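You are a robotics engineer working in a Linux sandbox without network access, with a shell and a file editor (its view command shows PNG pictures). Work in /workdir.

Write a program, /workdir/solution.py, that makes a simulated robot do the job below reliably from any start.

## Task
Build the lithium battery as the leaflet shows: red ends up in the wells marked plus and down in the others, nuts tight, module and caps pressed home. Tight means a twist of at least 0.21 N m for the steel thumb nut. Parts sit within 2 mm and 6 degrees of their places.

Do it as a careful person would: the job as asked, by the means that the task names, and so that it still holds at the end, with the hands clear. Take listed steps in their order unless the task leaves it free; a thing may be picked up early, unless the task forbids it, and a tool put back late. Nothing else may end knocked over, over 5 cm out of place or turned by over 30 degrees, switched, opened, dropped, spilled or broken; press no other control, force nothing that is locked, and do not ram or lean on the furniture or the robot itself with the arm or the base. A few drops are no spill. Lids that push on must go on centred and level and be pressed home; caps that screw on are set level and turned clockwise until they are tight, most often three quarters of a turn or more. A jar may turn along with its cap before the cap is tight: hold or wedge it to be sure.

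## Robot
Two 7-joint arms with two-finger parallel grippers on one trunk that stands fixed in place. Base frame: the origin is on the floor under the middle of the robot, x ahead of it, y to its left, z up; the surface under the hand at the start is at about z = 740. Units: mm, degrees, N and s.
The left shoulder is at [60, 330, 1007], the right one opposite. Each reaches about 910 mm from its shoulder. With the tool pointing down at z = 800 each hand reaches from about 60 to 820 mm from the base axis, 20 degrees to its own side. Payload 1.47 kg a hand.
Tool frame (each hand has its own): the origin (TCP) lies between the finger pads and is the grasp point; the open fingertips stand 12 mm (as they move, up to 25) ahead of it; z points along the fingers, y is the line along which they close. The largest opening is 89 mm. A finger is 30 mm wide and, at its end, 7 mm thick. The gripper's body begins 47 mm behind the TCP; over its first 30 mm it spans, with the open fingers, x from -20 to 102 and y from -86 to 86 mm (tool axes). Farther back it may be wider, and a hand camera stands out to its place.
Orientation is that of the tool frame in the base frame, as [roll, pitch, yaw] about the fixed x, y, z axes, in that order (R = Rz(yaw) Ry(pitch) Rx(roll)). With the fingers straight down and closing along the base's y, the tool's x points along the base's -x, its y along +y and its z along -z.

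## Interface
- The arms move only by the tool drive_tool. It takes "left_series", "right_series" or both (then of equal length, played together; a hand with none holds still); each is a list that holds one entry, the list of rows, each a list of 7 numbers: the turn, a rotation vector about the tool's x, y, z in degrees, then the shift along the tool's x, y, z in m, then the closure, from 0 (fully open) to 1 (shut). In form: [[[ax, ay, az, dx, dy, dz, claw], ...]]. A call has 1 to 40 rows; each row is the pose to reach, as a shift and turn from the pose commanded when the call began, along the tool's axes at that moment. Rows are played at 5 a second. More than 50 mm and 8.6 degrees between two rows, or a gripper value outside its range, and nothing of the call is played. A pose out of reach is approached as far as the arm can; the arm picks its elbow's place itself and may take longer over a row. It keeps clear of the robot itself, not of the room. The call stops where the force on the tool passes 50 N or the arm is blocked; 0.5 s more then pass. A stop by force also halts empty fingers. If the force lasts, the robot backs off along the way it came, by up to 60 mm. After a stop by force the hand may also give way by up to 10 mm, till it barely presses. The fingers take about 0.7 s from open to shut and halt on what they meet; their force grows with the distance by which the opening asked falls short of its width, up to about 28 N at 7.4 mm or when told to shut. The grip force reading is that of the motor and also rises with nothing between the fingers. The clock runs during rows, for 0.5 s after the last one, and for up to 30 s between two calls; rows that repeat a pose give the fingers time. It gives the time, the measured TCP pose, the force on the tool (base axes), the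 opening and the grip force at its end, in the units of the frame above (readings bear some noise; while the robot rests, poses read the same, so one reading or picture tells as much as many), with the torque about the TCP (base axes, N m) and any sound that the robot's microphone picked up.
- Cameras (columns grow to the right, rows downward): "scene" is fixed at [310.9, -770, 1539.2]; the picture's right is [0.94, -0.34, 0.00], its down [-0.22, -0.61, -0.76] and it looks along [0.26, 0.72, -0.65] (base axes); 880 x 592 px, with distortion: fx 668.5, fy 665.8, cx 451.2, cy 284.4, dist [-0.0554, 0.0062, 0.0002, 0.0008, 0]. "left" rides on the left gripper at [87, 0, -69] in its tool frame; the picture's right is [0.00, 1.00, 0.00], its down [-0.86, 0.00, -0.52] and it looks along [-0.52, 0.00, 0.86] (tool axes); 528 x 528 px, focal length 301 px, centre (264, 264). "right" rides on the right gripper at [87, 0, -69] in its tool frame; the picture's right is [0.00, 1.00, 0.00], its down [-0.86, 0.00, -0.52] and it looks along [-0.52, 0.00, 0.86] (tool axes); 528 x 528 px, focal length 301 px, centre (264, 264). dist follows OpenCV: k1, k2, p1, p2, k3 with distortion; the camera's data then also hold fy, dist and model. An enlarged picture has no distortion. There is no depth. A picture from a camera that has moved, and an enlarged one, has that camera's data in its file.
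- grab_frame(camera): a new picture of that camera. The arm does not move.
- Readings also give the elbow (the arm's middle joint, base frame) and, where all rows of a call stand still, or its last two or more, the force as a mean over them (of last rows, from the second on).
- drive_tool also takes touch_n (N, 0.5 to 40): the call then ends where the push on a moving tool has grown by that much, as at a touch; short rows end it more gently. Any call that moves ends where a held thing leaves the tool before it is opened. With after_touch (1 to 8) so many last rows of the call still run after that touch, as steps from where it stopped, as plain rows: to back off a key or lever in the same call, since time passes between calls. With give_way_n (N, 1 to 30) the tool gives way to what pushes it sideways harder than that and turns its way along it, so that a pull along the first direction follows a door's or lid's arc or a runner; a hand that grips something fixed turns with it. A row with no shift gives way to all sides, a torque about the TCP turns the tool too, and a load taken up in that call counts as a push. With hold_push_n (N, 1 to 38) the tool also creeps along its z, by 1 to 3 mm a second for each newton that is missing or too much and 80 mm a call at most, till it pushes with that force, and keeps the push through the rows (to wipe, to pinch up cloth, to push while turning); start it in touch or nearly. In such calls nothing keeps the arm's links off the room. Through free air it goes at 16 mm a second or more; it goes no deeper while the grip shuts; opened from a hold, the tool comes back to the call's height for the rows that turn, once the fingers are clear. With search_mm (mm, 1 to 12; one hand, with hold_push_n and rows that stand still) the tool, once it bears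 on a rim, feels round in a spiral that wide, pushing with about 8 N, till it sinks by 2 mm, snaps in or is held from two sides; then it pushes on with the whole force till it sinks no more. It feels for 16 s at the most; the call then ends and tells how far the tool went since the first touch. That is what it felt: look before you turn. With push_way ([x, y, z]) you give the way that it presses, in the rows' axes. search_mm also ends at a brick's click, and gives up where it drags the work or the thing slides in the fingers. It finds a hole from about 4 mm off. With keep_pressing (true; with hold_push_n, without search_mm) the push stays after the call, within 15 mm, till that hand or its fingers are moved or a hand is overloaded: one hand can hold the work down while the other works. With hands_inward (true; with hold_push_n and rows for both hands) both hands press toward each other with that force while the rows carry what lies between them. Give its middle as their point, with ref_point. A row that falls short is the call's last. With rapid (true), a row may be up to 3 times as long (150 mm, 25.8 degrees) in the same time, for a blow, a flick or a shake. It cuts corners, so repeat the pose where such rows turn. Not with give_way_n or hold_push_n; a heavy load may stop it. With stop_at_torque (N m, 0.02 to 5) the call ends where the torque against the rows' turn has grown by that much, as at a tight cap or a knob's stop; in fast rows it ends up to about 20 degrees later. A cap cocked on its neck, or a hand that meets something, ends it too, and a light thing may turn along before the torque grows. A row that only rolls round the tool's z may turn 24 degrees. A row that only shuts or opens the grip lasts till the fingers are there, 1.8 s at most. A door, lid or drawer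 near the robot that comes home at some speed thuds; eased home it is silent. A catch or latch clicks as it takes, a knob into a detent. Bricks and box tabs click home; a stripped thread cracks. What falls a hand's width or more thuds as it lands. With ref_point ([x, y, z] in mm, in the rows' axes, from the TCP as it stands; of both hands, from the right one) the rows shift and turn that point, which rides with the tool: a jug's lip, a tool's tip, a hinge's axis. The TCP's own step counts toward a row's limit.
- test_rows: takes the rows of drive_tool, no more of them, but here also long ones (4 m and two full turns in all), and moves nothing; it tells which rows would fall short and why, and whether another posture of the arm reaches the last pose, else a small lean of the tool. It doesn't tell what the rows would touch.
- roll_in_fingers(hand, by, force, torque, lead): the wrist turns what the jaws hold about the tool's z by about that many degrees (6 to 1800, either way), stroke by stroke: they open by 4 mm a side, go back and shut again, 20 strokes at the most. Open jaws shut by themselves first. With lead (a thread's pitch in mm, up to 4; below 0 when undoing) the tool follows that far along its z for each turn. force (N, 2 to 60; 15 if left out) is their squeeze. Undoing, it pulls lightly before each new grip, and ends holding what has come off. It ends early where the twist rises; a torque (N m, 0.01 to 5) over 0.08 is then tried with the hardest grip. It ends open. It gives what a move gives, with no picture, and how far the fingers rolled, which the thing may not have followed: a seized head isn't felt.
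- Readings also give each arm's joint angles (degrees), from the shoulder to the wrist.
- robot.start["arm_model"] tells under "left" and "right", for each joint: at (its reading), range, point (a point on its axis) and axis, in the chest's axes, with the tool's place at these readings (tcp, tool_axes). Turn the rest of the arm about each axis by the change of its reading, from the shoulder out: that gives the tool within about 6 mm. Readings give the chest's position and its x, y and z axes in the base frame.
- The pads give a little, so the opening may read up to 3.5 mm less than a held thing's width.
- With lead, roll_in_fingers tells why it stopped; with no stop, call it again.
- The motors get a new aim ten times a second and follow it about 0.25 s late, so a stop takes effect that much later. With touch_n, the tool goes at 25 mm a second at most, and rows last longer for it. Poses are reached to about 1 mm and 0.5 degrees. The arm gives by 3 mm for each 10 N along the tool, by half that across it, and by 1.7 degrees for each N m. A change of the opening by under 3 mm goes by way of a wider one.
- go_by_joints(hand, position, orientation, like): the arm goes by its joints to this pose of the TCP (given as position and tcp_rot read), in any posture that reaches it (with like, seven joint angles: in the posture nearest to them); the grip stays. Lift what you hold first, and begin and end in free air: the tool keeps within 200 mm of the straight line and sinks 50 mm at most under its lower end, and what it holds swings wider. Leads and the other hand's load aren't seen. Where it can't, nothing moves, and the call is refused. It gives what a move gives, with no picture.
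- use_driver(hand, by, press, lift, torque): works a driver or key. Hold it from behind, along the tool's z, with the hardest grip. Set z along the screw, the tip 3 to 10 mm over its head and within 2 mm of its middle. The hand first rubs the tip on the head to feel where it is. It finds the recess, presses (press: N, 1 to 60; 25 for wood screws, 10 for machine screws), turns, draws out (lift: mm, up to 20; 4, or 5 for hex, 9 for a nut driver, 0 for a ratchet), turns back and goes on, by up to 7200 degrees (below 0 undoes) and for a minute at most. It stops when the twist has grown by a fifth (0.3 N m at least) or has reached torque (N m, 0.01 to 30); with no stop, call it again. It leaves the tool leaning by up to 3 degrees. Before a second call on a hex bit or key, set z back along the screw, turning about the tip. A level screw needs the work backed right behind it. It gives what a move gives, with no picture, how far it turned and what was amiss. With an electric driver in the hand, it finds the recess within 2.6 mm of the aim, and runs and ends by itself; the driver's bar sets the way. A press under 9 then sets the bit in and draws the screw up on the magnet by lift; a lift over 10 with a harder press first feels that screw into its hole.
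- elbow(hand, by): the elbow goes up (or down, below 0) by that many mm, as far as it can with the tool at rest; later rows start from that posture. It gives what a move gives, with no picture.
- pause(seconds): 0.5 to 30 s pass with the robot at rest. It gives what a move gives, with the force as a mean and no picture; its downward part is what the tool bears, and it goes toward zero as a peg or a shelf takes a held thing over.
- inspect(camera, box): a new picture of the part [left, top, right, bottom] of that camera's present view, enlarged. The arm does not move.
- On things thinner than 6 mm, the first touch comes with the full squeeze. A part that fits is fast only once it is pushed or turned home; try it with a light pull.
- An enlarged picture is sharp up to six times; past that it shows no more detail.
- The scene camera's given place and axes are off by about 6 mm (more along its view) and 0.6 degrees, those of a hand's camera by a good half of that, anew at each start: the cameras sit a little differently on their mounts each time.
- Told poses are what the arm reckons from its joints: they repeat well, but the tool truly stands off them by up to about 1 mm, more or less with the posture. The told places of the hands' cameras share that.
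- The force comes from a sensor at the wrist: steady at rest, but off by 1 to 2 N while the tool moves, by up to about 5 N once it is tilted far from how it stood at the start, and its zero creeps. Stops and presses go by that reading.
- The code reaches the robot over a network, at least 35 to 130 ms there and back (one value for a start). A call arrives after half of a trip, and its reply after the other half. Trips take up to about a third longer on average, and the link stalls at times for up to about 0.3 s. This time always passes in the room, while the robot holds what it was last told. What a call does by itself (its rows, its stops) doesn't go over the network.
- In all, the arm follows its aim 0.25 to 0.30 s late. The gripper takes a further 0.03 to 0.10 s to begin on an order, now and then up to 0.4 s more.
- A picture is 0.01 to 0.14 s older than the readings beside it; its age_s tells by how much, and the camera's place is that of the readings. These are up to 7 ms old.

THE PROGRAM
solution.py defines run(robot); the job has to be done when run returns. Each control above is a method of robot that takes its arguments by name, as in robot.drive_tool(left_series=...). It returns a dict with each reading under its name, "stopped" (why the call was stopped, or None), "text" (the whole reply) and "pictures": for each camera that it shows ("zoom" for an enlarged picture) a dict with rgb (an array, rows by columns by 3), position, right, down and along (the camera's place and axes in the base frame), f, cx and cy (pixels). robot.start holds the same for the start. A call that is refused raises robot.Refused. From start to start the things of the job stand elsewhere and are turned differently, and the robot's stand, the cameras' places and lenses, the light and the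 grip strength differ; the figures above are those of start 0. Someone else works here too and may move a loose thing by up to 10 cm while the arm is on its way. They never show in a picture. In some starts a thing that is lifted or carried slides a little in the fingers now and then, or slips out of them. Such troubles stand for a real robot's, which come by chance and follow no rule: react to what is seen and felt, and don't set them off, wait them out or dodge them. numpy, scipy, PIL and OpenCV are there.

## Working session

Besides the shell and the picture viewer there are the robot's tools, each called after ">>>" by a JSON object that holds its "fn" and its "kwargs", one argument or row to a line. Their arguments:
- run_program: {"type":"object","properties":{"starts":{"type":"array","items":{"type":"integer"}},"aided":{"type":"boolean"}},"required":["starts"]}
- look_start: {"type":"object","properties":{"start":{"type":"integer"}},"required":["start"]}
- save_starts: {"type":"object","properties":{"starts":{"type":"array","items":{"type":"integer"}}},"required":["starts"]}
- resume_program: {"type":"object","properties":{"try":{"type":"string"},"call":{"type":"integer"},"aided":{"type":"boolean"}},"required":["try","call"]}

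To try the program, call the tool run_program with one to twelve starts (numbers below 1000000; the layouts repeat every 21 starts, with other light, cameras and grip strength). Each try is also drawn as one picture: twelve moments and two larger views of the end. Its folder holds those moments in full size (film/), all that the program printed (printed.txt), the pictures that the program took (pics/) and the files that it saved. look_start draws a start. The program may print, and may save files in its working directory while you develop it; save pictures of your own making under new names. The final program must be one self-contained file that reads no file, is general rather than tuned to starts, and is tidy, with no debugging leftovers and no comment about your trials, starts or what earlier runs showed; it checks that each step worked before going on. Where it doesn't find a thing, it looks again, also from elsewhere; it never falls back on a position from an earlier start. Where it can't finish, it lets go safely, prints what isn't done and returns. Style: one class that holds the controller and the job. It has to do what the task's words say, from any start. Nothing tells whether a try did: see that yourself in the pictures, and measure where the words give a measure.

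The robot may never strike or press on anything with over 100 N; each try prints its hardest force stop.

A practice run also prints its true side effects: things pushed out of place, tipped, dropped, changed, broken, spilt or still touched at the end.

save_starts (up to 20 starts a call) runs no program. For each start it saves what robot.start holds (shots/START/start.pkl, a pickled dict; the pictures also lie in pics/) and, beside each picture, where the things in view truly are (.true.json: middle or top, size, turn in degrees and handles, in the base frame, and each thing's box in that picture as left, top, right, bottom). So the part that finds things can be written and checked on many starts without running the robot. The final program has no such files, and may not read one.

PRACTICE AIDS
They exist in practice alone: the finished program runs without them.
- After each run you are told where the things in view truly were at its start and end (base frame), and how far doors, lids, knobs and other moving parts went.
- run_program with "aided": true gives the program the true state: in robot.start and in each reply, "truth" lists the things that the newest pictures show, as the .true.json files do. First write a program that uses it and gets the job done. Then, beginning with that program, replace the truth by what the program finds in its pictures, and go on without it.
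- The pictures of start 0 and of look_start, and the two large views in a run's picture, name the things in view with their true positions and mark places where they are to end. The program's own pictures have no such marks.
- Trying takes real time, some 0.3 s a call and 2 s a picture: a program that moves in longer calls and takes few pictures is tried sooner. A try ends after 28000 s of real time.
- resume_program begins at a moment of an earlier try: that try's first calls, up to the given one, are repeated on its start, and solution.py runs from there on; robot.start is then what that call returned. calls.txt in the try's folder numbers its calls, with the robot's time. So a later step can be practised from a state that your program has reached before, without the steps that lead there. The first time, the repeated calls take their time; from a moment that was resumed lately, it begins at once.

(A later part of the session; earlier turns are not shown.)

```bash
cd /workdir && cat src/b_core.py src/c_sight.py src/d_find.py
```

```text
    def __init__(self, robot):
        self.robot, self.readings = robot, dict(robot.start)
        chest = shifted(robot.start["chest position"])
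        chest[:3, :3] = np.transpose(robot.start["chest axes"])
        self.arms, self.eye, self.mount, self.opening, self.aimed = {}, {}, {}, {}, {}
        self.bias, self.settled, self.snaps = {hand: np.zeros(3) for hand in HANDS}, False, 0
        for self.hand in HANDS:
            picture = robot.start["pictures"][self.hand]
            self.arms[self.hand] = arm_of(robot.start["arm_model"][self.hand], chest)
            self.eye[self.hand] = Record(pose=inverse(self.tool()) @ camera_of(picture), f=picture["f"],
                                         half=len(picture["rgb"]) / 2)
            self.mount[self.hand], self.opening[self.hand], self.aimed[self.hand] = np.eye(4), WIDEST, self.tool()
        self.things, self.shapes, self.to_come = [], dict(SHAPES), dict(COUNTS)
        self.load, self.holder, self.walls = None, None, np.full(2, np.inf)
        self.failures, self.surveys, self.done = [], 0, []

    # ------------------------------------------------------------ motion of the working hand

    def read(self, name):
        return np.array(self.readings[f"{self.hand}_{name}"], float)

    def tool(self):
        return frame(Rotation.from_euler("xyz", self.read("tcp_rot"), degrees=True).as_rotvec(degrees=True),
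                     self.read("position") + self.bias[self.hand])

    def call(self, control, aim=None, may_stop=False, **arguments):
        """Uses a control, keeps track of aim and load, and raises Trouble if the call is refused or cut short."""
        try:
            reply = getattr(self.robot, control)(**arguments)
        except self.robot.Refused as refusal:
            raise Trouble(f"{control} was refused: {refusal}")
        self.readings.update(reply)
        self.snaps += "heard: snap" in reply["text"]
        self.settled = aim is None
        if reply["stopped"] or "hold_push_n" in arguments:
            aim = self.tool() @ shifted(-GIVE * (self.read("ft_force") @ self.tool()[:3, :3]))
        if aim is not None:
            self.aimed[self.hand] = aim
        if self.load:
            self.load.thing.pose = self.tool() @ self.load.pose
            if self.read("finger_gap") < self.load.way.width - 6 or "left the" in str(reply["stopped"]):
                lost, self.load = self.load.thing, None
                self.forget(lost)
                raise Trouble(f"the {lost.kind} slipped out of the fingers")
        if reply["stopped"] and not may_stop:
            raise Trouble(f"the {self.hand} hand was stopped: {reply['stopped']}")
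        return reply

    def drive(self, rows, gap=None, **options):
        """Plays rows of turns and shifts (mm) from the pose aimed at last, with an opening of the fingers."""
        gap = self.opening[self.hand] = self.opening[self.hand] if gap is None else gap
        series = [[*np.multiply(row, [1, 1, 1, 1e-3, 1e-3, 1e-3]).tolist(), float(1 - gap / WIDEST)] for row in rows]
        aim = self.aimed[self.hand] @ frame(rows[-1][:3], rows[-1][3:])
        return self.call("drive_tool", aim, bool(options), **{f"{self.hand}_series": [series]}, **options)

    def move(self, *tools, step=45.0, dwell=0, **options):
        """Drives the tool along straight lines through the poses, `step` mm a row."""
        rows, last = [], np.eye(4)
        for pose in inverse(self.aimed[self.hand]) @ np.array(tools):
            turn, shift = turn_of(inverse(last) @ pose), pose[:3, 3] - last[:3, 3]
            shares = np.linspace(0, 1, int(max(length(shift) / step, length(turn) / 8)) + 2)[1:, None]
            between, last = shifted(shares * shift) @ last @ frame(shares * turn), pose
            rows += [*np.c_[turn_of(between), between[:, :3, 3]]]
        return self.drive(rows + rows[-1:] * dwell, **options)

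    def feel(self, *tools, force=4, step=4.5):
        """Moves slowly through the poses till something is touched; returns how far above the last one it ends."""
        self.move(*tools, step=step, touch_n=force)
        return self.tool()[2, 3] - tools[-1][2, 3]

    def press(self, force, **options):
        """Pushes straight down with a force, and eases off again."""
        self.drive(np.zeros((6, 6)), hold_push_n=force, push_way=(-self.tool()[2, :3]).tolist(), **options)
        self.move(self.tool())

    def open_to(self, gap):
        if gap != self.opening[self.hand]:
            self.drive(np.zeros((1, 6)), gap)

    def go(self, joints, tool=None):
        tool = tool_of(self.arms[self.hand], joints) if tool is None else tool
        self.call("go_by_joints", tool, hand=self.hand, position=(tool[:3, 3] - self.bias[self.hand]).tolist(),
                  like=joints.tolist(), orientation=Rotation.from_matrix(tool[:3, :3]).as_euler("xyz", degrees=True).tolist())

    def outside(self):
        """Points on the hand and its load, in the tool's axes."""
        points = hand_points(float(self.read("finger_gap")))
        load = [placed(self.load.pose, self.load.thing.shape.hull)] if self.load else []
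        return np.vstack([points.fingers, points.front, points.back, *load])

    def travel(self, tool):
        """Goes to a tool pose through free air, in an arch if the straight way is too low."""
        arm, start = self.arms[self.hand], self.read("joint angles")
        end, points, relief = postures(arm, tool), self.outside(), self.relief_without(self.load and self.load.thing)
        if np.isnan(end[0]):
            raise Trouble(f"the {self.hand} hand cannot reach {tool[:3, 3].round()}")
        routes, margins = [[]] + [[(start + end) / 2 - arch * np.eye(7)[1]] for arch in (6, 14, 26)], []
        for route in routes:
            path = np.linspace([start, *route], [*route, end], 70).reshape(-1, 7)
            margins.append(min(14, clearance(relief, tool_of(arm, path), points, 12).min(),
                               self.room(self.hand, path, relief).min() + 25))
        if max(margins) < 0:
            raise Trouble(f"no free way leads to {tool[:3, 3].round()}")
        for joints in routes[np.argmax(margins)]:
            self.go(joints)
        self.go(end, tool)

    def rest(self):
        self.travel(tool_of(self.arms[self.hand], self.arms[self.hand].rest))

    def use(self, hand):
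        """Makes a hand the working one; the other goes to rest."""
        if hand != self.hand:
            self.rest()
            self.hand = hand

    # ------------------------------------------------------------ sight

    def make_view(self, picture, hand, tool, gap):
        """A picture in log RGB with its camera's pose; the hand's own pixels are blanked."""
        view = Record(hand=hand, tool=tool, told=camera_of(picture), f=float(picture["f"]), centre=np.float32([picture["cx"], picture["cy"]]) - 0.5,
                      image=np.log(cv2.GaussianBlur(picture["rgb"].astype(np.float32), (0, 0), 0.8) + 10))
        solids = np.r_[finger_solids(gap), hand_solids(gap)[:7]] + [0, 0, 0, 1, 1, 1, 0]
        return self.blanked(view, [placed(tool, skin([solid], 8)) for solid in solids])

    def blanked(self, view, clouds):
        """The view without the pixels that clouds of points span."""
        blank, back = np.zeros(view.image.shape[:2], np.uint8), inverse(self.camera(view))
        for points in clouds:
            points = placed(back, points)
            pixels = np.clip(self.pixels(view, points[points[:, 2] > 10]), -3e4, 3e4)
            if len(pixels):
                cv2.fillConvexPoly(blank, cv2.convexHull(pixels.astype(np.int32)), 1)
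        return Record(**{**vars(view), "image": np.where(blank[..., None], np.float32(np.nan), view.image)})

    def camera(self, view):
        return view.told @ self.mount[view.hand]

    @staticmethod
    def pixels(view, points):
        return points[..., :2] * (view.f / np.maximum(points[..., 2:], 1e-3)) + view.centre

    def colours(self, view, points):
        """The picture's log RGB at points in the camera's axes; nan where it shows nothing."""
        pixels = self.pixels(view, points.reshape(-1, 3)).astype(np.float32)
        padded = np.resize(np.clip(pixels, -9, 9999), (len(pixels) // 1024 + 1, 1024, 2))
        values = cv2.remap(view.image, padded, None, cv2.INTER_LINEAR, borderValue=(np.nan,) * 3)
        return values.reshape(-1, 3)[:len(pixels)].reshape(points.shape)

    def hidden(self, view, points, things):
        """Which points lie behind the things."""
        eye, covered = self.camera(view)[:3, 3], np.zeros(len(points), bool)
        for thing in things:
            back = inverse(thing.pose)
            covered |= (entry(thing.shape.solids, placed(back, eye), spun(back, points - eye), 0.5) < 1).any(0)
        return covered

    @staticmethod
    def outline(samples, eyes):
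        """For eyes in a shape's axes: which samples show, where, and their outward directions."""
        point, tangent, normal, behind = (samples[:, i:i + 3] for i in (0, 3, 6, 9))
        sight = eyes[..., None, :] - point
        shows = ((sight * normal).sum(-1) >= 0) & ((sight * behind).sum(-1) <= 0)
        outward = np.cross(tangent, sight)
        outward /= length(outward)[..., None] + 1e-9
        return shows, point + outward * samples[:, 15:], outward

    @staticmethod
    def contrast(step, colour):
        """How well steps in relative brightness per channel go with the colours of their edges."""
        along = np.einsum("...i,...i", step, np.float32(colour))
        if colour.any(-1).all():
            return along
        return np.where(colour.any(-1), along, 1.5 * np.sqrt(np.einsum("...i,...i", step, step)))

    def evidence(self, model, turns, spots, views, reach):
        """How well the outline stands out for each spot and turn, comparing points `reach` inside and outside it."""
        samples = model.samples[np.linspace(0, len(model.samples) - 1, min(len(model.samples), 160)).astype(int)]
        (total, count), tiles = np.zeros((2, len(spots), len(turns))), (spots[:, :2] // 80) @ [1, 1000]
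        for view in views:
            back = inverse(self.camera(view))
            centres, local = placed(back, spots).astype(np.float32), back @ turns
            local[:, :3, 3] -= back[:3, 3]
            aside = abs(self.pixels(view, centres) - len(view.image) / 2).max(1)
            inside = aside < len(view.image) / 2 + view.f * model.size / abs(centres[:, 2])
            for tile in np.unique(tiles[inside]):
                batch = np.flatnonzero(inside & (tiles == tile))
                eyes = inverse(shifted(centres[batch].mean(0)) @ local)[:, :3, 3]
                shows, points, outward = self.outline(samples, eyes)
                eyes = eyes[np.nonzero(shows)[0]]
                shows[shows] = (entry(model.solids[:4], eyes, points[shows] - eyes, 0.5) > 1).all(0)
                rows, columns = np.nonzero(shows)
                points, outward = placed(local, points)[shows], spun(local, outward)[shows]
                inner, outer = (self.colours(view, centres[batch, None] + np.float32(points + side * outward))
                                for side in (-reach, reach))
                gain = np.clip(self.contrast(inner - outer, samples[columns, 12:15]), 0, 1)
                per_turn = np.eye(len(turns), dtype=np.float32)[rows]
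                total[batch] += np.nan_to_num(gain) @ per_turn
                count[batch] += np.isfinite(gain) @ per_turn
        return total / (count + 0.4 * len(samples))

    def match_edges(self, thing, view, reach, visible):
        """Looks across the outline for the picture's edges: points, directions, offsets, strengths, pixel sizes."""
        camera = self.camera(view)
        shows, points, outward = self.outline(thing.shape.samples, placed(inverse(thing.pose), camera[:3, 3]))
        shows &= visible
        points, outward = placed(thing.pose, points[shows]), spun(thing.pose, outward[shows])
        local, across = placed(inverse(camera), points), spun(inverse(camera), outward)
        pixel = abs(local[:, 2]) / view.f
        stride = np.maximum(reach / 10, 0.4 * pixel)[:, None]
        steps = np.arange(-13, 14)
        profile = np.exp(self.colours(view, local[:, None] + (stride * steps)[..., None] * across[:, None]))
        seen = np.isfinite(profile[:, 9:18]).all((1, 2))
        profile, stride = profile[seen], stride[seen]
        change = (profile[:, :-4] - profile[:, 4:]) / np.nanmean(profile, 1, keepdims=True)
        strength = np.nan_to_num(self.contrast(change, thing.shape.samples[shows][seen][:, None, 12:15]))
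        before, at, after = strength[:, :-2], strength[:, 1:-1], strength[:, 2:]
        peaks = np.where((at >= before) & (at >= after), np.clip(at, 0, 0.8) / (1 + (steps[3:-3] / 8) ** 2), 0)
        pick = np.arange(len(peaks)), peaks.argmax(1)
        between = (before - after)[pick] / np.minimum(2 * (before - 2 * at + after)[pick], -1e-6)
        offset = (steps[3:-3][pick[1]] + np.clip(between, -0.5, 0.5)) * stride[:, 0]
        return points[seen], outward[seen], offset, np.clip((peaks[pick] - 0.05) / 0.15, 0, 1), pixel[seen]

    def unhidden(self, thing, view, others):
        eye = placed(inverse(thing.pose), self.camera(view)[:3, 3])
        shows, points, _ = self.outline(thing.shape.samples, eye)
        points = placed(thing.pose, points)
        shows &= np.isfinite(self.colours(view, placed(inverse(self.camera(view)), points))[:, 0])
        if shows.any():
            near = [t for t in others if t is not thing
                    and length(t.pose[:2, 3] - thing.pose[:2, 3]) < t.shape.size + thing.shape.size + 100]
            shows[shows] = ~self.hidden(view, points[shows], near + [thing])
        return shows

    def fit(self, things, views, reach, doubt=(20, 20, 20, 20, 20, 20), axes=np.eye(4), hand=None):
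        """Draws the things' outlines onto the pictures' edges, and with `hand` corrects that camera's mount too.

        `doubt` says how far each pose may be off: shifts and turns about the given axes.
        Each thing gets its `quality` (the share of its outline found), `seen` and `merit`.
        """
        starts, size = [thing.pose for thing in things], 6 * len(things) + 6
        stiffness = np.kron(np.eye(2), axes[:3, :3]) @ np.diag(np.array(doubt, float) ** -2) @ np.kron(np.eye(2), axes[:3, :3].T)
        reaches = [reach, reach] + list(np.geomspace(reach, 0.8, int(1.5 * np.log2(reach)) + 2)[1:])
        for turn, reach in enumerate(reaches + [0.8]):
            if turn in (0, len(reaches) - 1):
                visible = [[self.unhidden(thing, view, self.things) for view in views] for thing in things]
            rows, found = [np.zeros((0, size + 3))], [[np.zeros(0)] for _ in things]
            for i, thing in enumerate(things):
                for view, mask in zip(views, visible[i]):
                    if not mask.any():
                        continue
                    points, outward, offset, strength, pixel = self.match_edges(thing, view, reach, mask)
                    row = np.zeros((len(points), size + 3))
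                    row[:, 6 * i:6 * i + 6] = np.c_[outward, np.radians(np.cross(points - thing.pose[:3, 3], outward))]
                    if view.hand == hand:
                        back = inverse(self.camera(view))
                        across = spun(back, outward)
                        row[:, -9:-3] = -np.c_[across, np.radians(np.cross(placed(back, points), across))]
                    row[:, -3:] = np.c_[offset, strength, np.hypot(0.6 * pixel, 0.15)]
                    rows.append(row)
                    found[i].append(strength * (abs(offset) < 0.45 + 1.2 * pixel))
            if turn == len(reaches):
                break
            rows = np.vstack(rows)
            slope, (offset, strength, noise) = rows[:, :-3], rows[:, -3:].T
            prior, pull = np.eye(size) * 1e-2, np.zeros(size)
            for i, (thing, start) in enumerate(zip(things, starts)):
                part = slice(6 * i, 6 * i + 6)
                prior[part, part] = 10 * stiffness
                pull[part] = 10 * stiffness @ np.r_[start[:3, 3] - thing.pose[:3, 3], turn_of(start @ inverse(thing.pose))]
            step, noise = np.zeros(size), np.maximum(noise, reach / 5)
            for _ in range(5):
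                weight = strength / (noise ** 2 + (offset - slope @ step) ** 2)
                step = np.linalg.solve(slope.T * weight @ slope + prior, slope.T @ (weight * offset) + pull)
            for thing, move in zip(things, step.reshape(-1, 6)):
                thing.pose = shifted(move[:3]) @ about(thing.pose, move[3:], thing.pose[:3, 3])
            if hand:
                self.mount[hand] = self.mount[hand] @ frame(step[-3:], step[-6:-3])
        for thing, hits in zip(things, map(np.concatenate, found)):
            thing.seen, thing.quality, thing.merit = len(hits), hits.sum() / max(len(hits), 1), (hits - 0.4).sum()

    def floor(self, points):
        """The height of the bare table or tray under points."""
        board, on_tray = SHAPES["tray"].solids[0], np.ones(points.shape[:-1], bool)
        for tray in self.of_kind("tray"):
            on_tray = (abs(placed(inverse(tray.pose), points)[..., :2]) < board[3:5]).all(-1)
        return TABLE + 2 * board[5] * on_tray

    def of_kind(self, kind):
        return [thing for thing in self.things if thing.kind == kind]

    def forget(self, thing):
        self.things = [other for other in self.things if other is not thing]

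    def stands_out(self, model, spots, views):
        """How much more of the model's cue colour each spot shows than its surroundings."""
        around = turned(Z, np.arange(0, 360, 45))[:, :3, 0]
        probes = np.r_[[0 * Z], around[::2] * model.step, around * 1.25 * model.size]
        strength = np.zeros((len(views), len(spots)))
        for view, row in zip(views, strength):
            points = placed(inverse(self.camera(view)), spots)
            inside = np.flatnonzero(np.isfinite(self.colours(view, points)[:, 0]))
            values = self.colours(view, points[inside, None] + spun(inverse(self.camera(view)), probes))
            steps = self.contrast(values[:, :5, None] - values[:, None, 5:], model.cue)
            row[inside] = np.nan_to_num(np.sort(steps, -1)[..., 2]).max(-1)
        return np.sort(strength, 0)[-2:].sum(0)

    def search(self, kind, views, centre, radius, count=1):
        """Adds up to `count` things of a kind that the views show within `radius` of a point, and returns them."""
        model = self.shapes[kind]
        spots = lattice(*[c + np.arange(-r, r + 1, model.step) for c, r in zip(centre, np.resize(radius, 2))], [0.0])
        spots[:, 2] = self.floor(spots) if kind not in ("tray", "leaflet") else TABLE
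        turns = model.rests.copy()
        turns[:, 2, 3] = -spun(turns, model.hull)[..., 2].min(1)
        known = [placed(t.pose, corners) for t in self.things for corners in t.shape.corners[13 * (t.kind == "tray"):]]
        unexplained = [self.blanked(view, known) for view in views]
        if model.cue is not None:
            spots = spots[under(relief_of(self.things), spots) < spots[:, 2] + 12.5]
            spots = spots[self.stands_out(model, spots + turns[:, 2, 3].mean() * Z, unexplained) > 0.3]
        scores, trials = self.evidence(model, turns, spots, unexplained, 0.7 * model.step), []
        while len(trials) < 3 + 2 * count and scores.max(initial=0) > 0.1:
            near = np.flatnonzero(length(spots - spots[scores.max(1).argmax()]) < 0.5 * model.size + 2 * model.step)
            local, least, rivals = scores[near], 0.6 * scores.max(), []
            scores[near] = 0
            while len(rivals) < (6 if count < 3 and model.size < 100 else 3) and local.max() > least:
                spot, turn = np.unravel_index(local.argmax(), local.shape)
                rivals.append(self.polish(kind, shifted(spots[near[spot]]) @ turns[turn], views))
                axes = [2] if model.rotary else [0, 2]
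                alike = angle_between(turns[:, :3].mT[:, axes], turns[turn, :3].T[axes]).max(1) < 32
                local[np.ix_(spots[near, 2] == spots[near[spot], 2], alike)] = 0
            trials.append(max(rivals, key=lambda thing: thing.merit))
        found = []
        for trial in sorted(trials, key=lambda trial: -trial.quality * trial.seen / (trial.seen + 20)):
            if len(found) < count and self.sure(trial) and not any(self.overlap(trial, thing) for thing in self.things):
                found.append(trial)
                self.things.append(trial)
        return found

    def polish(self, kind, pose, views):
        """Refines a rough pose on its rest, or off it where that fits clearly better."""
        model = self.shapes[kind]
        spots = pose[:3, 3] + lattice(*[np.linspace(-0.6, 0.6, 5) * model.step] * 2, [0])
        turns = turned(Z, np.linspace(-1, 1, 7) * np.degrees(1.2 * model.step / model.size)) @ shifted(-pose[:3, 3]) @ pose
        scores = self.evidence(model, turns, spots, views, 0.4 * model.step)
        spot, turn = np.unravel_index(scores.argmax(), scores.shape)
        thing = Record(kind=kind, shape=model, pose=shifted(spots[spot]) @ turns[turn])
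        self.fit([thing], views, 0.6 * model.step, RESTING)
        if model.size < 100 and 0.25 < thing.quality < 0.85:
            leaning = Record(**vars(thing))
            self.fit([leaning], views, model.step, LOOSE)
            if leaning.quality > max(thing.quality + 0.12, 0.6):
                return leaning
        return thing

    @staticmethod
    def sure(thing):
        return thing.quality > 0.45 and thing.seen > 12

    @staticmethod
    def overlap(thing, other):
        """Whether a good part of a thing lies inside another."""
        points = placed(inverse(other.pose) @ thing.pose, 0.7 * thing.shape.hull)
        solids = other.shape.solids[:1 if other.kind == "tray" else None, None]
        offsets = abs(points - solids[..., :3]) / solids[..., 3:6]
        inside = (offsets < 1).all(-1) & (length(offsets[..., :2]) * solids[..., 6] < 1)
        return inside.any(0).mean() > 0.12
```

```bash
cd /workdir && cat src/e_look.py src/f_plan.py
```

```text
    def follow(self, thing, views, reach=4, doubt=RESTING, axes=np.eye(4), least=0.5):
        """Refits a thing where it was.  True if it is there, False if not, None if the views show too little of it."""
        before = thing.pose
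        self.fit([thing], views, reach, doubt, axes)
        if thing.seen < 20 or thing.quality < least:
            thing.pose = before
        return None if thing.seen < 20 else bool(thing.quality >= least)

    # ------------------------------------------------------------ looking around

    def look(self, centre=None, radius=None):
        """A view from the working hand's camera, enlarged to a ball around a point if one is given."""
        if not self.settled:
            self.call("pause", seconds=0.5)
        eye = self.eye[self.hand]
        middle, half = np.full(2, eye.half), eye.half
        if centre is not None:
            local = placed(inverse(self.tool() @ eye.pose @ self.mount[self.hand]), centre)
            half = int(np.clip(eye.f * radius / local[2], eye.half / 6, eye.half))
            middle = np.clip(middle + local[:2] * eye.f / local[2], half, 2 * eye.half - half).round()
        box = np.r_[middle - half, middle + half].astype(int).tolist()
        picture = self.call("inspect", camera=self.hand, box=box)["pictures"]["zoom"]
        return self.make_view(picture, self.hand, self.tool(), float(self.read("finger_gap")))

    def look_at(self, thing, margin=30):
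        return self.look(thing.pose[:3, 3], thing.shape.size + margin)

    def bearing(self, point):
        """The heading in which the arm stretches out toward a point."""
        return np.degrees(np.arctan2(*(point - self.arms[self.hand].points[1])[1::-1]))

    def aim(self, target, distance, heading, tilt, thing=None):
        """Points the camera at a target from a free and unhidden place, near to a wished heading and tilt.

        The heading counts from the way that the arm stretches out.
        """
        arm, eye, relief = self.arms[self.hand], self.eye[self.hand].pose, self.relief_without(thing)
        choices = lattice(np.arange(-120, 121, 15), np.arange(-15, 61, 7.5))
        tools = tool_at(target, self.bearing(target) + choices[:, 0], choices[:, 1]) @ shifted(-placed(eye, distance * Z))
        joints = postures(arm, tools)
        tools, choices, joints = (values[np.isfinite(joints[:, 0])] for values in (tools, choices, joints))
        sight = np.linspace(target, (tools @ eye)[:, :3, 3], 40)[3:]
        free = (clearance(relief_of(self.things), tools, self.outside(), 20) > 25) & (self.room(self.hand, joints, relief) > 10)
        if not free.any():
            raise Trouble(f"the {self.hand} camera cannot be aimed at {target.round()}")
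        cost = length((choices - (heading, tilt)) / (30, 15)) + 4 * (under(relief, sight, 8) > sight[..., 2]).any(0)
        self.travel(tools[free][cost[free].argmin()])

    def use_nearer(self, point):
        if length((point - self.arms[self.hand].points[1])[:2]) > 560:
            self.use(min(HANDS, key=lambda hand: length(point - self.arms[hand].points[1])))

    def find_station(self):
        """Takes both arms out of their first postures, finds holder and lid, and calibrates the cameras on them."""
        self.hand = "right"
        self.go(postures(self.arms["right"], tool_at((450, -200, 1190), 0, 10)))
        self.hand = "left"
        self.go(self.read("joint angles") + (20, 0, 0, 0, 0, 0, 30))
        self.go(postures(self.arms["left"], tool_at((520, 200, 1100))))
        self.go(self.arms["left"].rest)
        self.hand, views = "right", []
        for place in ((450, -200, 1190), (560, -60, 1150), (400, 0, 1150), (600, -250, 1150)):
            if views:
                self.travel(tool_at(place, 0, 10))
            views.append(self.look())
            self.things = []
            for holder in self.search("holder", views, (590, -10), 200):
                self.search("lid", views, placed(holder.pose, -160 * X)[:2], 170)
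            if len(self.things) == 2:
                break
        else:
            raise Trouble("the holder and its lid were not found")
        self.holder, lid = self.things
        self.walls = self.holder.pose[:2, 3] + (355, 575)
        for hand in HANDS[::-1]:
            self.use(hand)
            views = []
            for thing, heading, tilt in ((lid, 90, 7), (lid, 0, 0), (self.holder, 0, 38), (lid, -90, 7)):
                self.aim(thing.pose[:3, 3] + 20 * Z, 330, heading, tilt, thing)
                views.append(self.look_at(thing, 60))
            for reach in (10, 4):
                for thing in self.things:
                    thing.pose = levelled(thing.pose, TRAY_TOP)
                self.fit(self.things, views, reach, RESTING, hand=hand)
            self.align_readings(views)

    def align_readings(self, views):
        """Splits the offset between told camera and told tool into the camera's place and a bias of the readings."""
        slopes = np.vstack([np.c_[view.tool[:3, :3], X, Y] for view in views])
        offsets = np.concatenate([(view.told - view.tool)[:3, 3] for view in views])
        self.eye[self.hand].pose[:3, 3], self.bias[self.hand][:2] = np.split(np.linalg.lstsq(slopes, offsets)[0], [3])

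    def survey(self):
        """Looks over the whole table, from other places each time, and brings the list of things up to date."""
        self.surveys += 1
        views, middle = [], self.holder.pose[:3, 3] - 55 * X
        for tray in self.of_kind("tray"):
            middle = tray.pose[:3, 3] + 20 * X
        for hand in (self.hand, OTHER[self.hand]):
            self.use(hand)
            centre = middle + np.sign(self.arms[hand].points[1, 1]) * 225 * Y
            for heading, tilt in ((55, 12), (-55, 12)) if self.surveys % 2 else ((0, 0), (self.surveys % 4 * 100 - 100, 30)):
                self.aim(centre + 90 * Z, 450, heading, tilt)
                views += [self.look()] + [self.look(centre + offset, 140) for offset in lattice((-120, 120), (-120, 120), [0])]
        for thing in list(self.things):
            if thing is not self.holder and self.follow(thing, views) is False:
                self.forget(thing)
        self.find_holder(views)
        for kind, count in self.to_come.items():
            offset, radius = {"tray": (-20, 130), "leaflet": (240, (90, 350))}.get(kind, (0, (270, 500)))
            if len(self.of_kind(kind)) < count:
                self.search(kind, views, (middle + offset * X)[:2], radius, count - len(self.of_kind(kind)))

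    def find_holder(self, views):
        """Follows the holder with all that is built on it, and looks around for it if it has been moved."""
        self.holder.pose = levelled(self.holder.pose, TRAY_TOP)
        there = self.follow(self.holder, views)
        if there is False:
            self.forget(self.holder)
            found = self.search("holder", views, self.holder.pose[:2, 3], 130)
            self.things = [thing for thing in self.things if thing.kind != "holder"] + [self.holder]
            if not found:
                raise Trouble("the holder is not where it was")
            self.holder.pose = found[0].pose
        return there is not None

    def examine(self, thing):
        """Finds out from close by how a small part lies, and returns it anew."""
        place = thing.pose[:3, 3]
        self.use_nearer(place)
        self.forget(thing)
        views = []
        for wishes in (((50, 0), (-50, 0)), ((-110, 7), (0, 45), (110, 7))):
            for heading, tilt in wishes:
                self.aim(place, 250, heading, tilt)
                views.append(self.look(place, thing.shape.size + 45))
            for found in self.search(thing.kind, views, place[:2], 14):
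                found.examined = True
                return found
        raise Trouble(f"the {thing.kind} is not where it was")

    # ------------------------------------------------------------ planning

    def room(self, hand, joints, relief):
        """By how much each posture keeps the arm off the things, the walls and the resting arm."""
        points = bones(self.arms[hand], joints)
        above = points[:, 2:7, 2] - under(relief, points[:, 2:7], 45) - 50
        apart = length(points[:, :, None] - self.arms[OTHER[hand]].resting) - np.r_[GIRTHS, [65] * 5] - GIRTHS[:, None] - 30
        return np.c_[above, apart.min(2), (self.walls - points[..., :2]).min(2)].min(1)

    def effort(self, hand, tools, points, relief, lift):
        """What it costs to come straight down to each tool pose, to take a part and to put one down; inf if it can't."""
        arm, keep = self.arms[hand], np.arange(len(tools))
        for passes in (lambda poses: clearance(relief, poses, points.tips, 2) > -3.5,
                       lambda poses: np.isfinite(postures(arm, poses) + postures(arm, raised(poses, lift)))[:, 0],
                       lambda poses: clearance(relief, poses, points.back, 10) > 5,
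                       lambda poses: clearance(relief, poses, points.front, 5) > 3,
                       lambda poses: self.room(hand, postures(arm, poses), relief) > 0,
                       lambda poses: self.room(hand, postures(arm, raised(poses, lift)), relief) > -10):
            keep = keep[passes(tools[keep])] if len(keep) else keep
        costs, tools = np.full((2, len(tools)), np.inf), tools[keep]
        joints = postures(arm, tools).T
        near, around = (clearance(relief, tools, points.fingers, margin) for margin in (2, 6))
        lean = angle_between(tools[:, :3, 2], -Z) / 55
        cost = (lean + lean ** 3 + 3 * abs(tools[:, 2, 1]) + (joints[0] / 65) ** 4 + (36 / joints[3]) ** 4
                + (joints[4] / 110) ** 2 + (15 / joints[5]) ** 2 + (joints[6] / 130) ** 4
                + 0.7 * (around < np.minimum(near - 3, 1.5)) + 0.25 * np.clip(3.5 - near, 0, 9)
                + 1.5 * (clearance(relief, tools, points.front, 10) < 7))
        for failed in self.failures:
            cost += 4 * (length((tools - failed)[:, :3, 3]) < 25) * (length((tools - failed)[:, :3, :3]).max(1) < 0.4)
        costs[:, keep] = np.where(near > [[1.5], [-3.5]], cost, np.inf)
        return costs

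    @staticmethod
    def twins(kind, pose):
        """The poses that look the same as this one; a round part that lies gets some with a level y axis."""
        if SHAPES[kind].rotary and abs(pose[2, 2]) < 0.97:
            pose = pose @ turned(Z, np.degrees(np.arctan2(pose[2, 1], pose[2, 0])))
        return pose @ TWINS[kind]

    @staticmethod
    def lift(kind, pose):
        """How far a part is raised from a pose before it is carried off."""
        return max(CRUISE - placed(pose, SHAPES[kind].hull)[:, 2].min(), 50)

    def efforts(self, kind, pose, relief, wanted=True, limits=(69, 999), askew=0.62):
        """The costs of holding a part in a pose, by purpose (take, put), twin, hand and grip."""
        twins, tables = self.twins(kind, pose), []
        sizes = np.cumsum([len(way.grips) for way in PINCHES[kind]])
        for way, chosen in zip(PINCHES[kind], np.split(np.broadcast_to(wanted, (2, sizes[-1])), sizes[:-1], 1)):
            upward = np.moveaxis(twins[:, 2, :3] @ way.grips[:, :3, :3], 0, 1)
            sound = ((-upward[..., 2] > np.cos(np.radians(limits[0]))) & (abs(upward[..., 1]) < askew)
                     & (abs(inverse(way.grips)[:, 0, 3]) < limits[1]))
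            tables.append(np.full((2, len(twins), 2, len(way.grips)), np.inf))
            for side, hand in enumerate(HANDS):
                twin, grip = np.nonzero(sound & chosen[side])
                if len(grip):
                    tables[-1][:, twin, side, grip] = way.costs[grip] / 2 + self.effort(
                        hand, twins[twin] @ way.grips[grip], way.points, relief, self.lift(kind, pose))
        return np.concatenate(tables, -1)

    def parks(self, kind, relief, near):
        """Poses in which a part can be set down on free, even ground."""
        model, poses = SHAPES[kind], []
        spots = placed(self.of_kind("tray")[0].pose, lattice(np.arange(-145, 200, 15), np.arange(-450, 451, 15), [0]))
        spots[:, 2] = self.floor(spots)
        ring = turned(Z, np.arange(0, 360, 45))[:, :3, 0]
        spots = spots[(self.floor(spots[:, None] + 22 * ring) == spots[:, 2:]).all(1)
                      & (under(relief, spots, 22) < spots[:, 2] + 1)]
        merit = sum(under(relief, spots, margin) < spots[:, 2] + 13 for margin in (30, 45, 60, 80, 100))
        merit = merit - length(spots[:, :2] - near[:2]) / 150
        for _ in range(20):
            spot = spots[merit.argmax()]
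            merit[length(spots - spot) < 75] = -np.inf
            for turn in PARK_TURNS[kind]:
                pose = shifted(spot - spun(turn, model.hull)[:, 2].min() * Z) @ turn
                points = placed(pose, model.hull)
                if (under(relief, points, 6) < spot[2] + 1).all() and (self.floor(points) == spot[2]).all():
                    poses.append(pose)
        return poses

    def plan(self, things, goal, handicaps=(0,), ahead=()):
        """The first move of the cheapest way that brings one of the things to the goal, with stops if need be.

        `ahead` lists what will have been built by then; given that, the move is always one to a stop.
        """
        kind = things[0].kind
        relief = relief_of([*ahead, *(t for t in self.things if t.kind != kind or length((t.pose - goal)[:2, 3]) > 20)])
        reliefs = [self.relief_without(thing) for thing in things]
        finish = self.efforts(kind, goal, relief, limits=LEAN_LIMITS[kind])[0].min(0)
        starts = np.array([self.efforts(kind, thing.pose, around)[0].min(0) + handicap
                           for thing, around, handicap in zip(things, reliefs, handicaps)])
        starts[:, HANDS.index(OTHER[self.hand])] += 0.7
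        stops, puts, parks, middle = [goal], np.array([finish]), None, (things[np.argmin(handicaps)].pose + goal)[:3, 3] / 2
        for depth, wanted in enumerate((None, np.isfinite(finish) | np.isfinite(starts).any(0), True)):
            if depth:
                parks = parks or self.parks(kind, relief, middle)
                tables = np.array([self.efforts(kind, park, relief, wanted, askew=0.2 if SHAPES[kind].rotary else 0.62).min(1) for park in parks])
                takes, sets = np.moveaxis(tables.reshape(-1, 2, *finish.shape), 1, 0)
                sets = sets + length(np.reshape(parks, (-1, 1, 1, 4, 4))[..., :3, 3] - middle) / 400
                stops, puts = [goal] + parks, np.r_[finish[None], sets + np.inf]
                for _ in range(depth ** 2):
                    puts[1:] = sets + (takes + puts.min(0)).min((1, 2), keepdims=True) + REGRIP_COST
            if ahead:
                puts[0] = np.inf
            totals = starts + puts.min(0)
            if totals.min() < min(handicaps) + 9 + 12 * depth:
                break
        if not np.isfinite(totals.min()):
            raise Trouble(f"no way was found to bring the {kind} to its place")
        which, side, grip = np.unravel_index(totals.argmin(), totals.shape)
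        stop, only = puts[:, side, grip].argmin(), np.zeros(finish.shape, bool)
        only[side, grip] = True
        ends = [self.twins(kind, pose)[self.efforts(kind, pose, reliefs[which], only)[purpose, :, side, grip].argmin()]
                for purpose, pose in enumerate((things[which].pose, stops[stop]))]
        way, grip = [(way, pose) for way in PINCHES[kind] for pose in way.grips][grip]
        return Record(thing=things[which], hand=HANDS[side], way=way, grip=grip, start=ends[0], end=ends[1],
                      final=stop == 0, cost=totals.min())

    def relief_without(self, thing):
        return relief_of([other for other in self.things if other is not thing])
```

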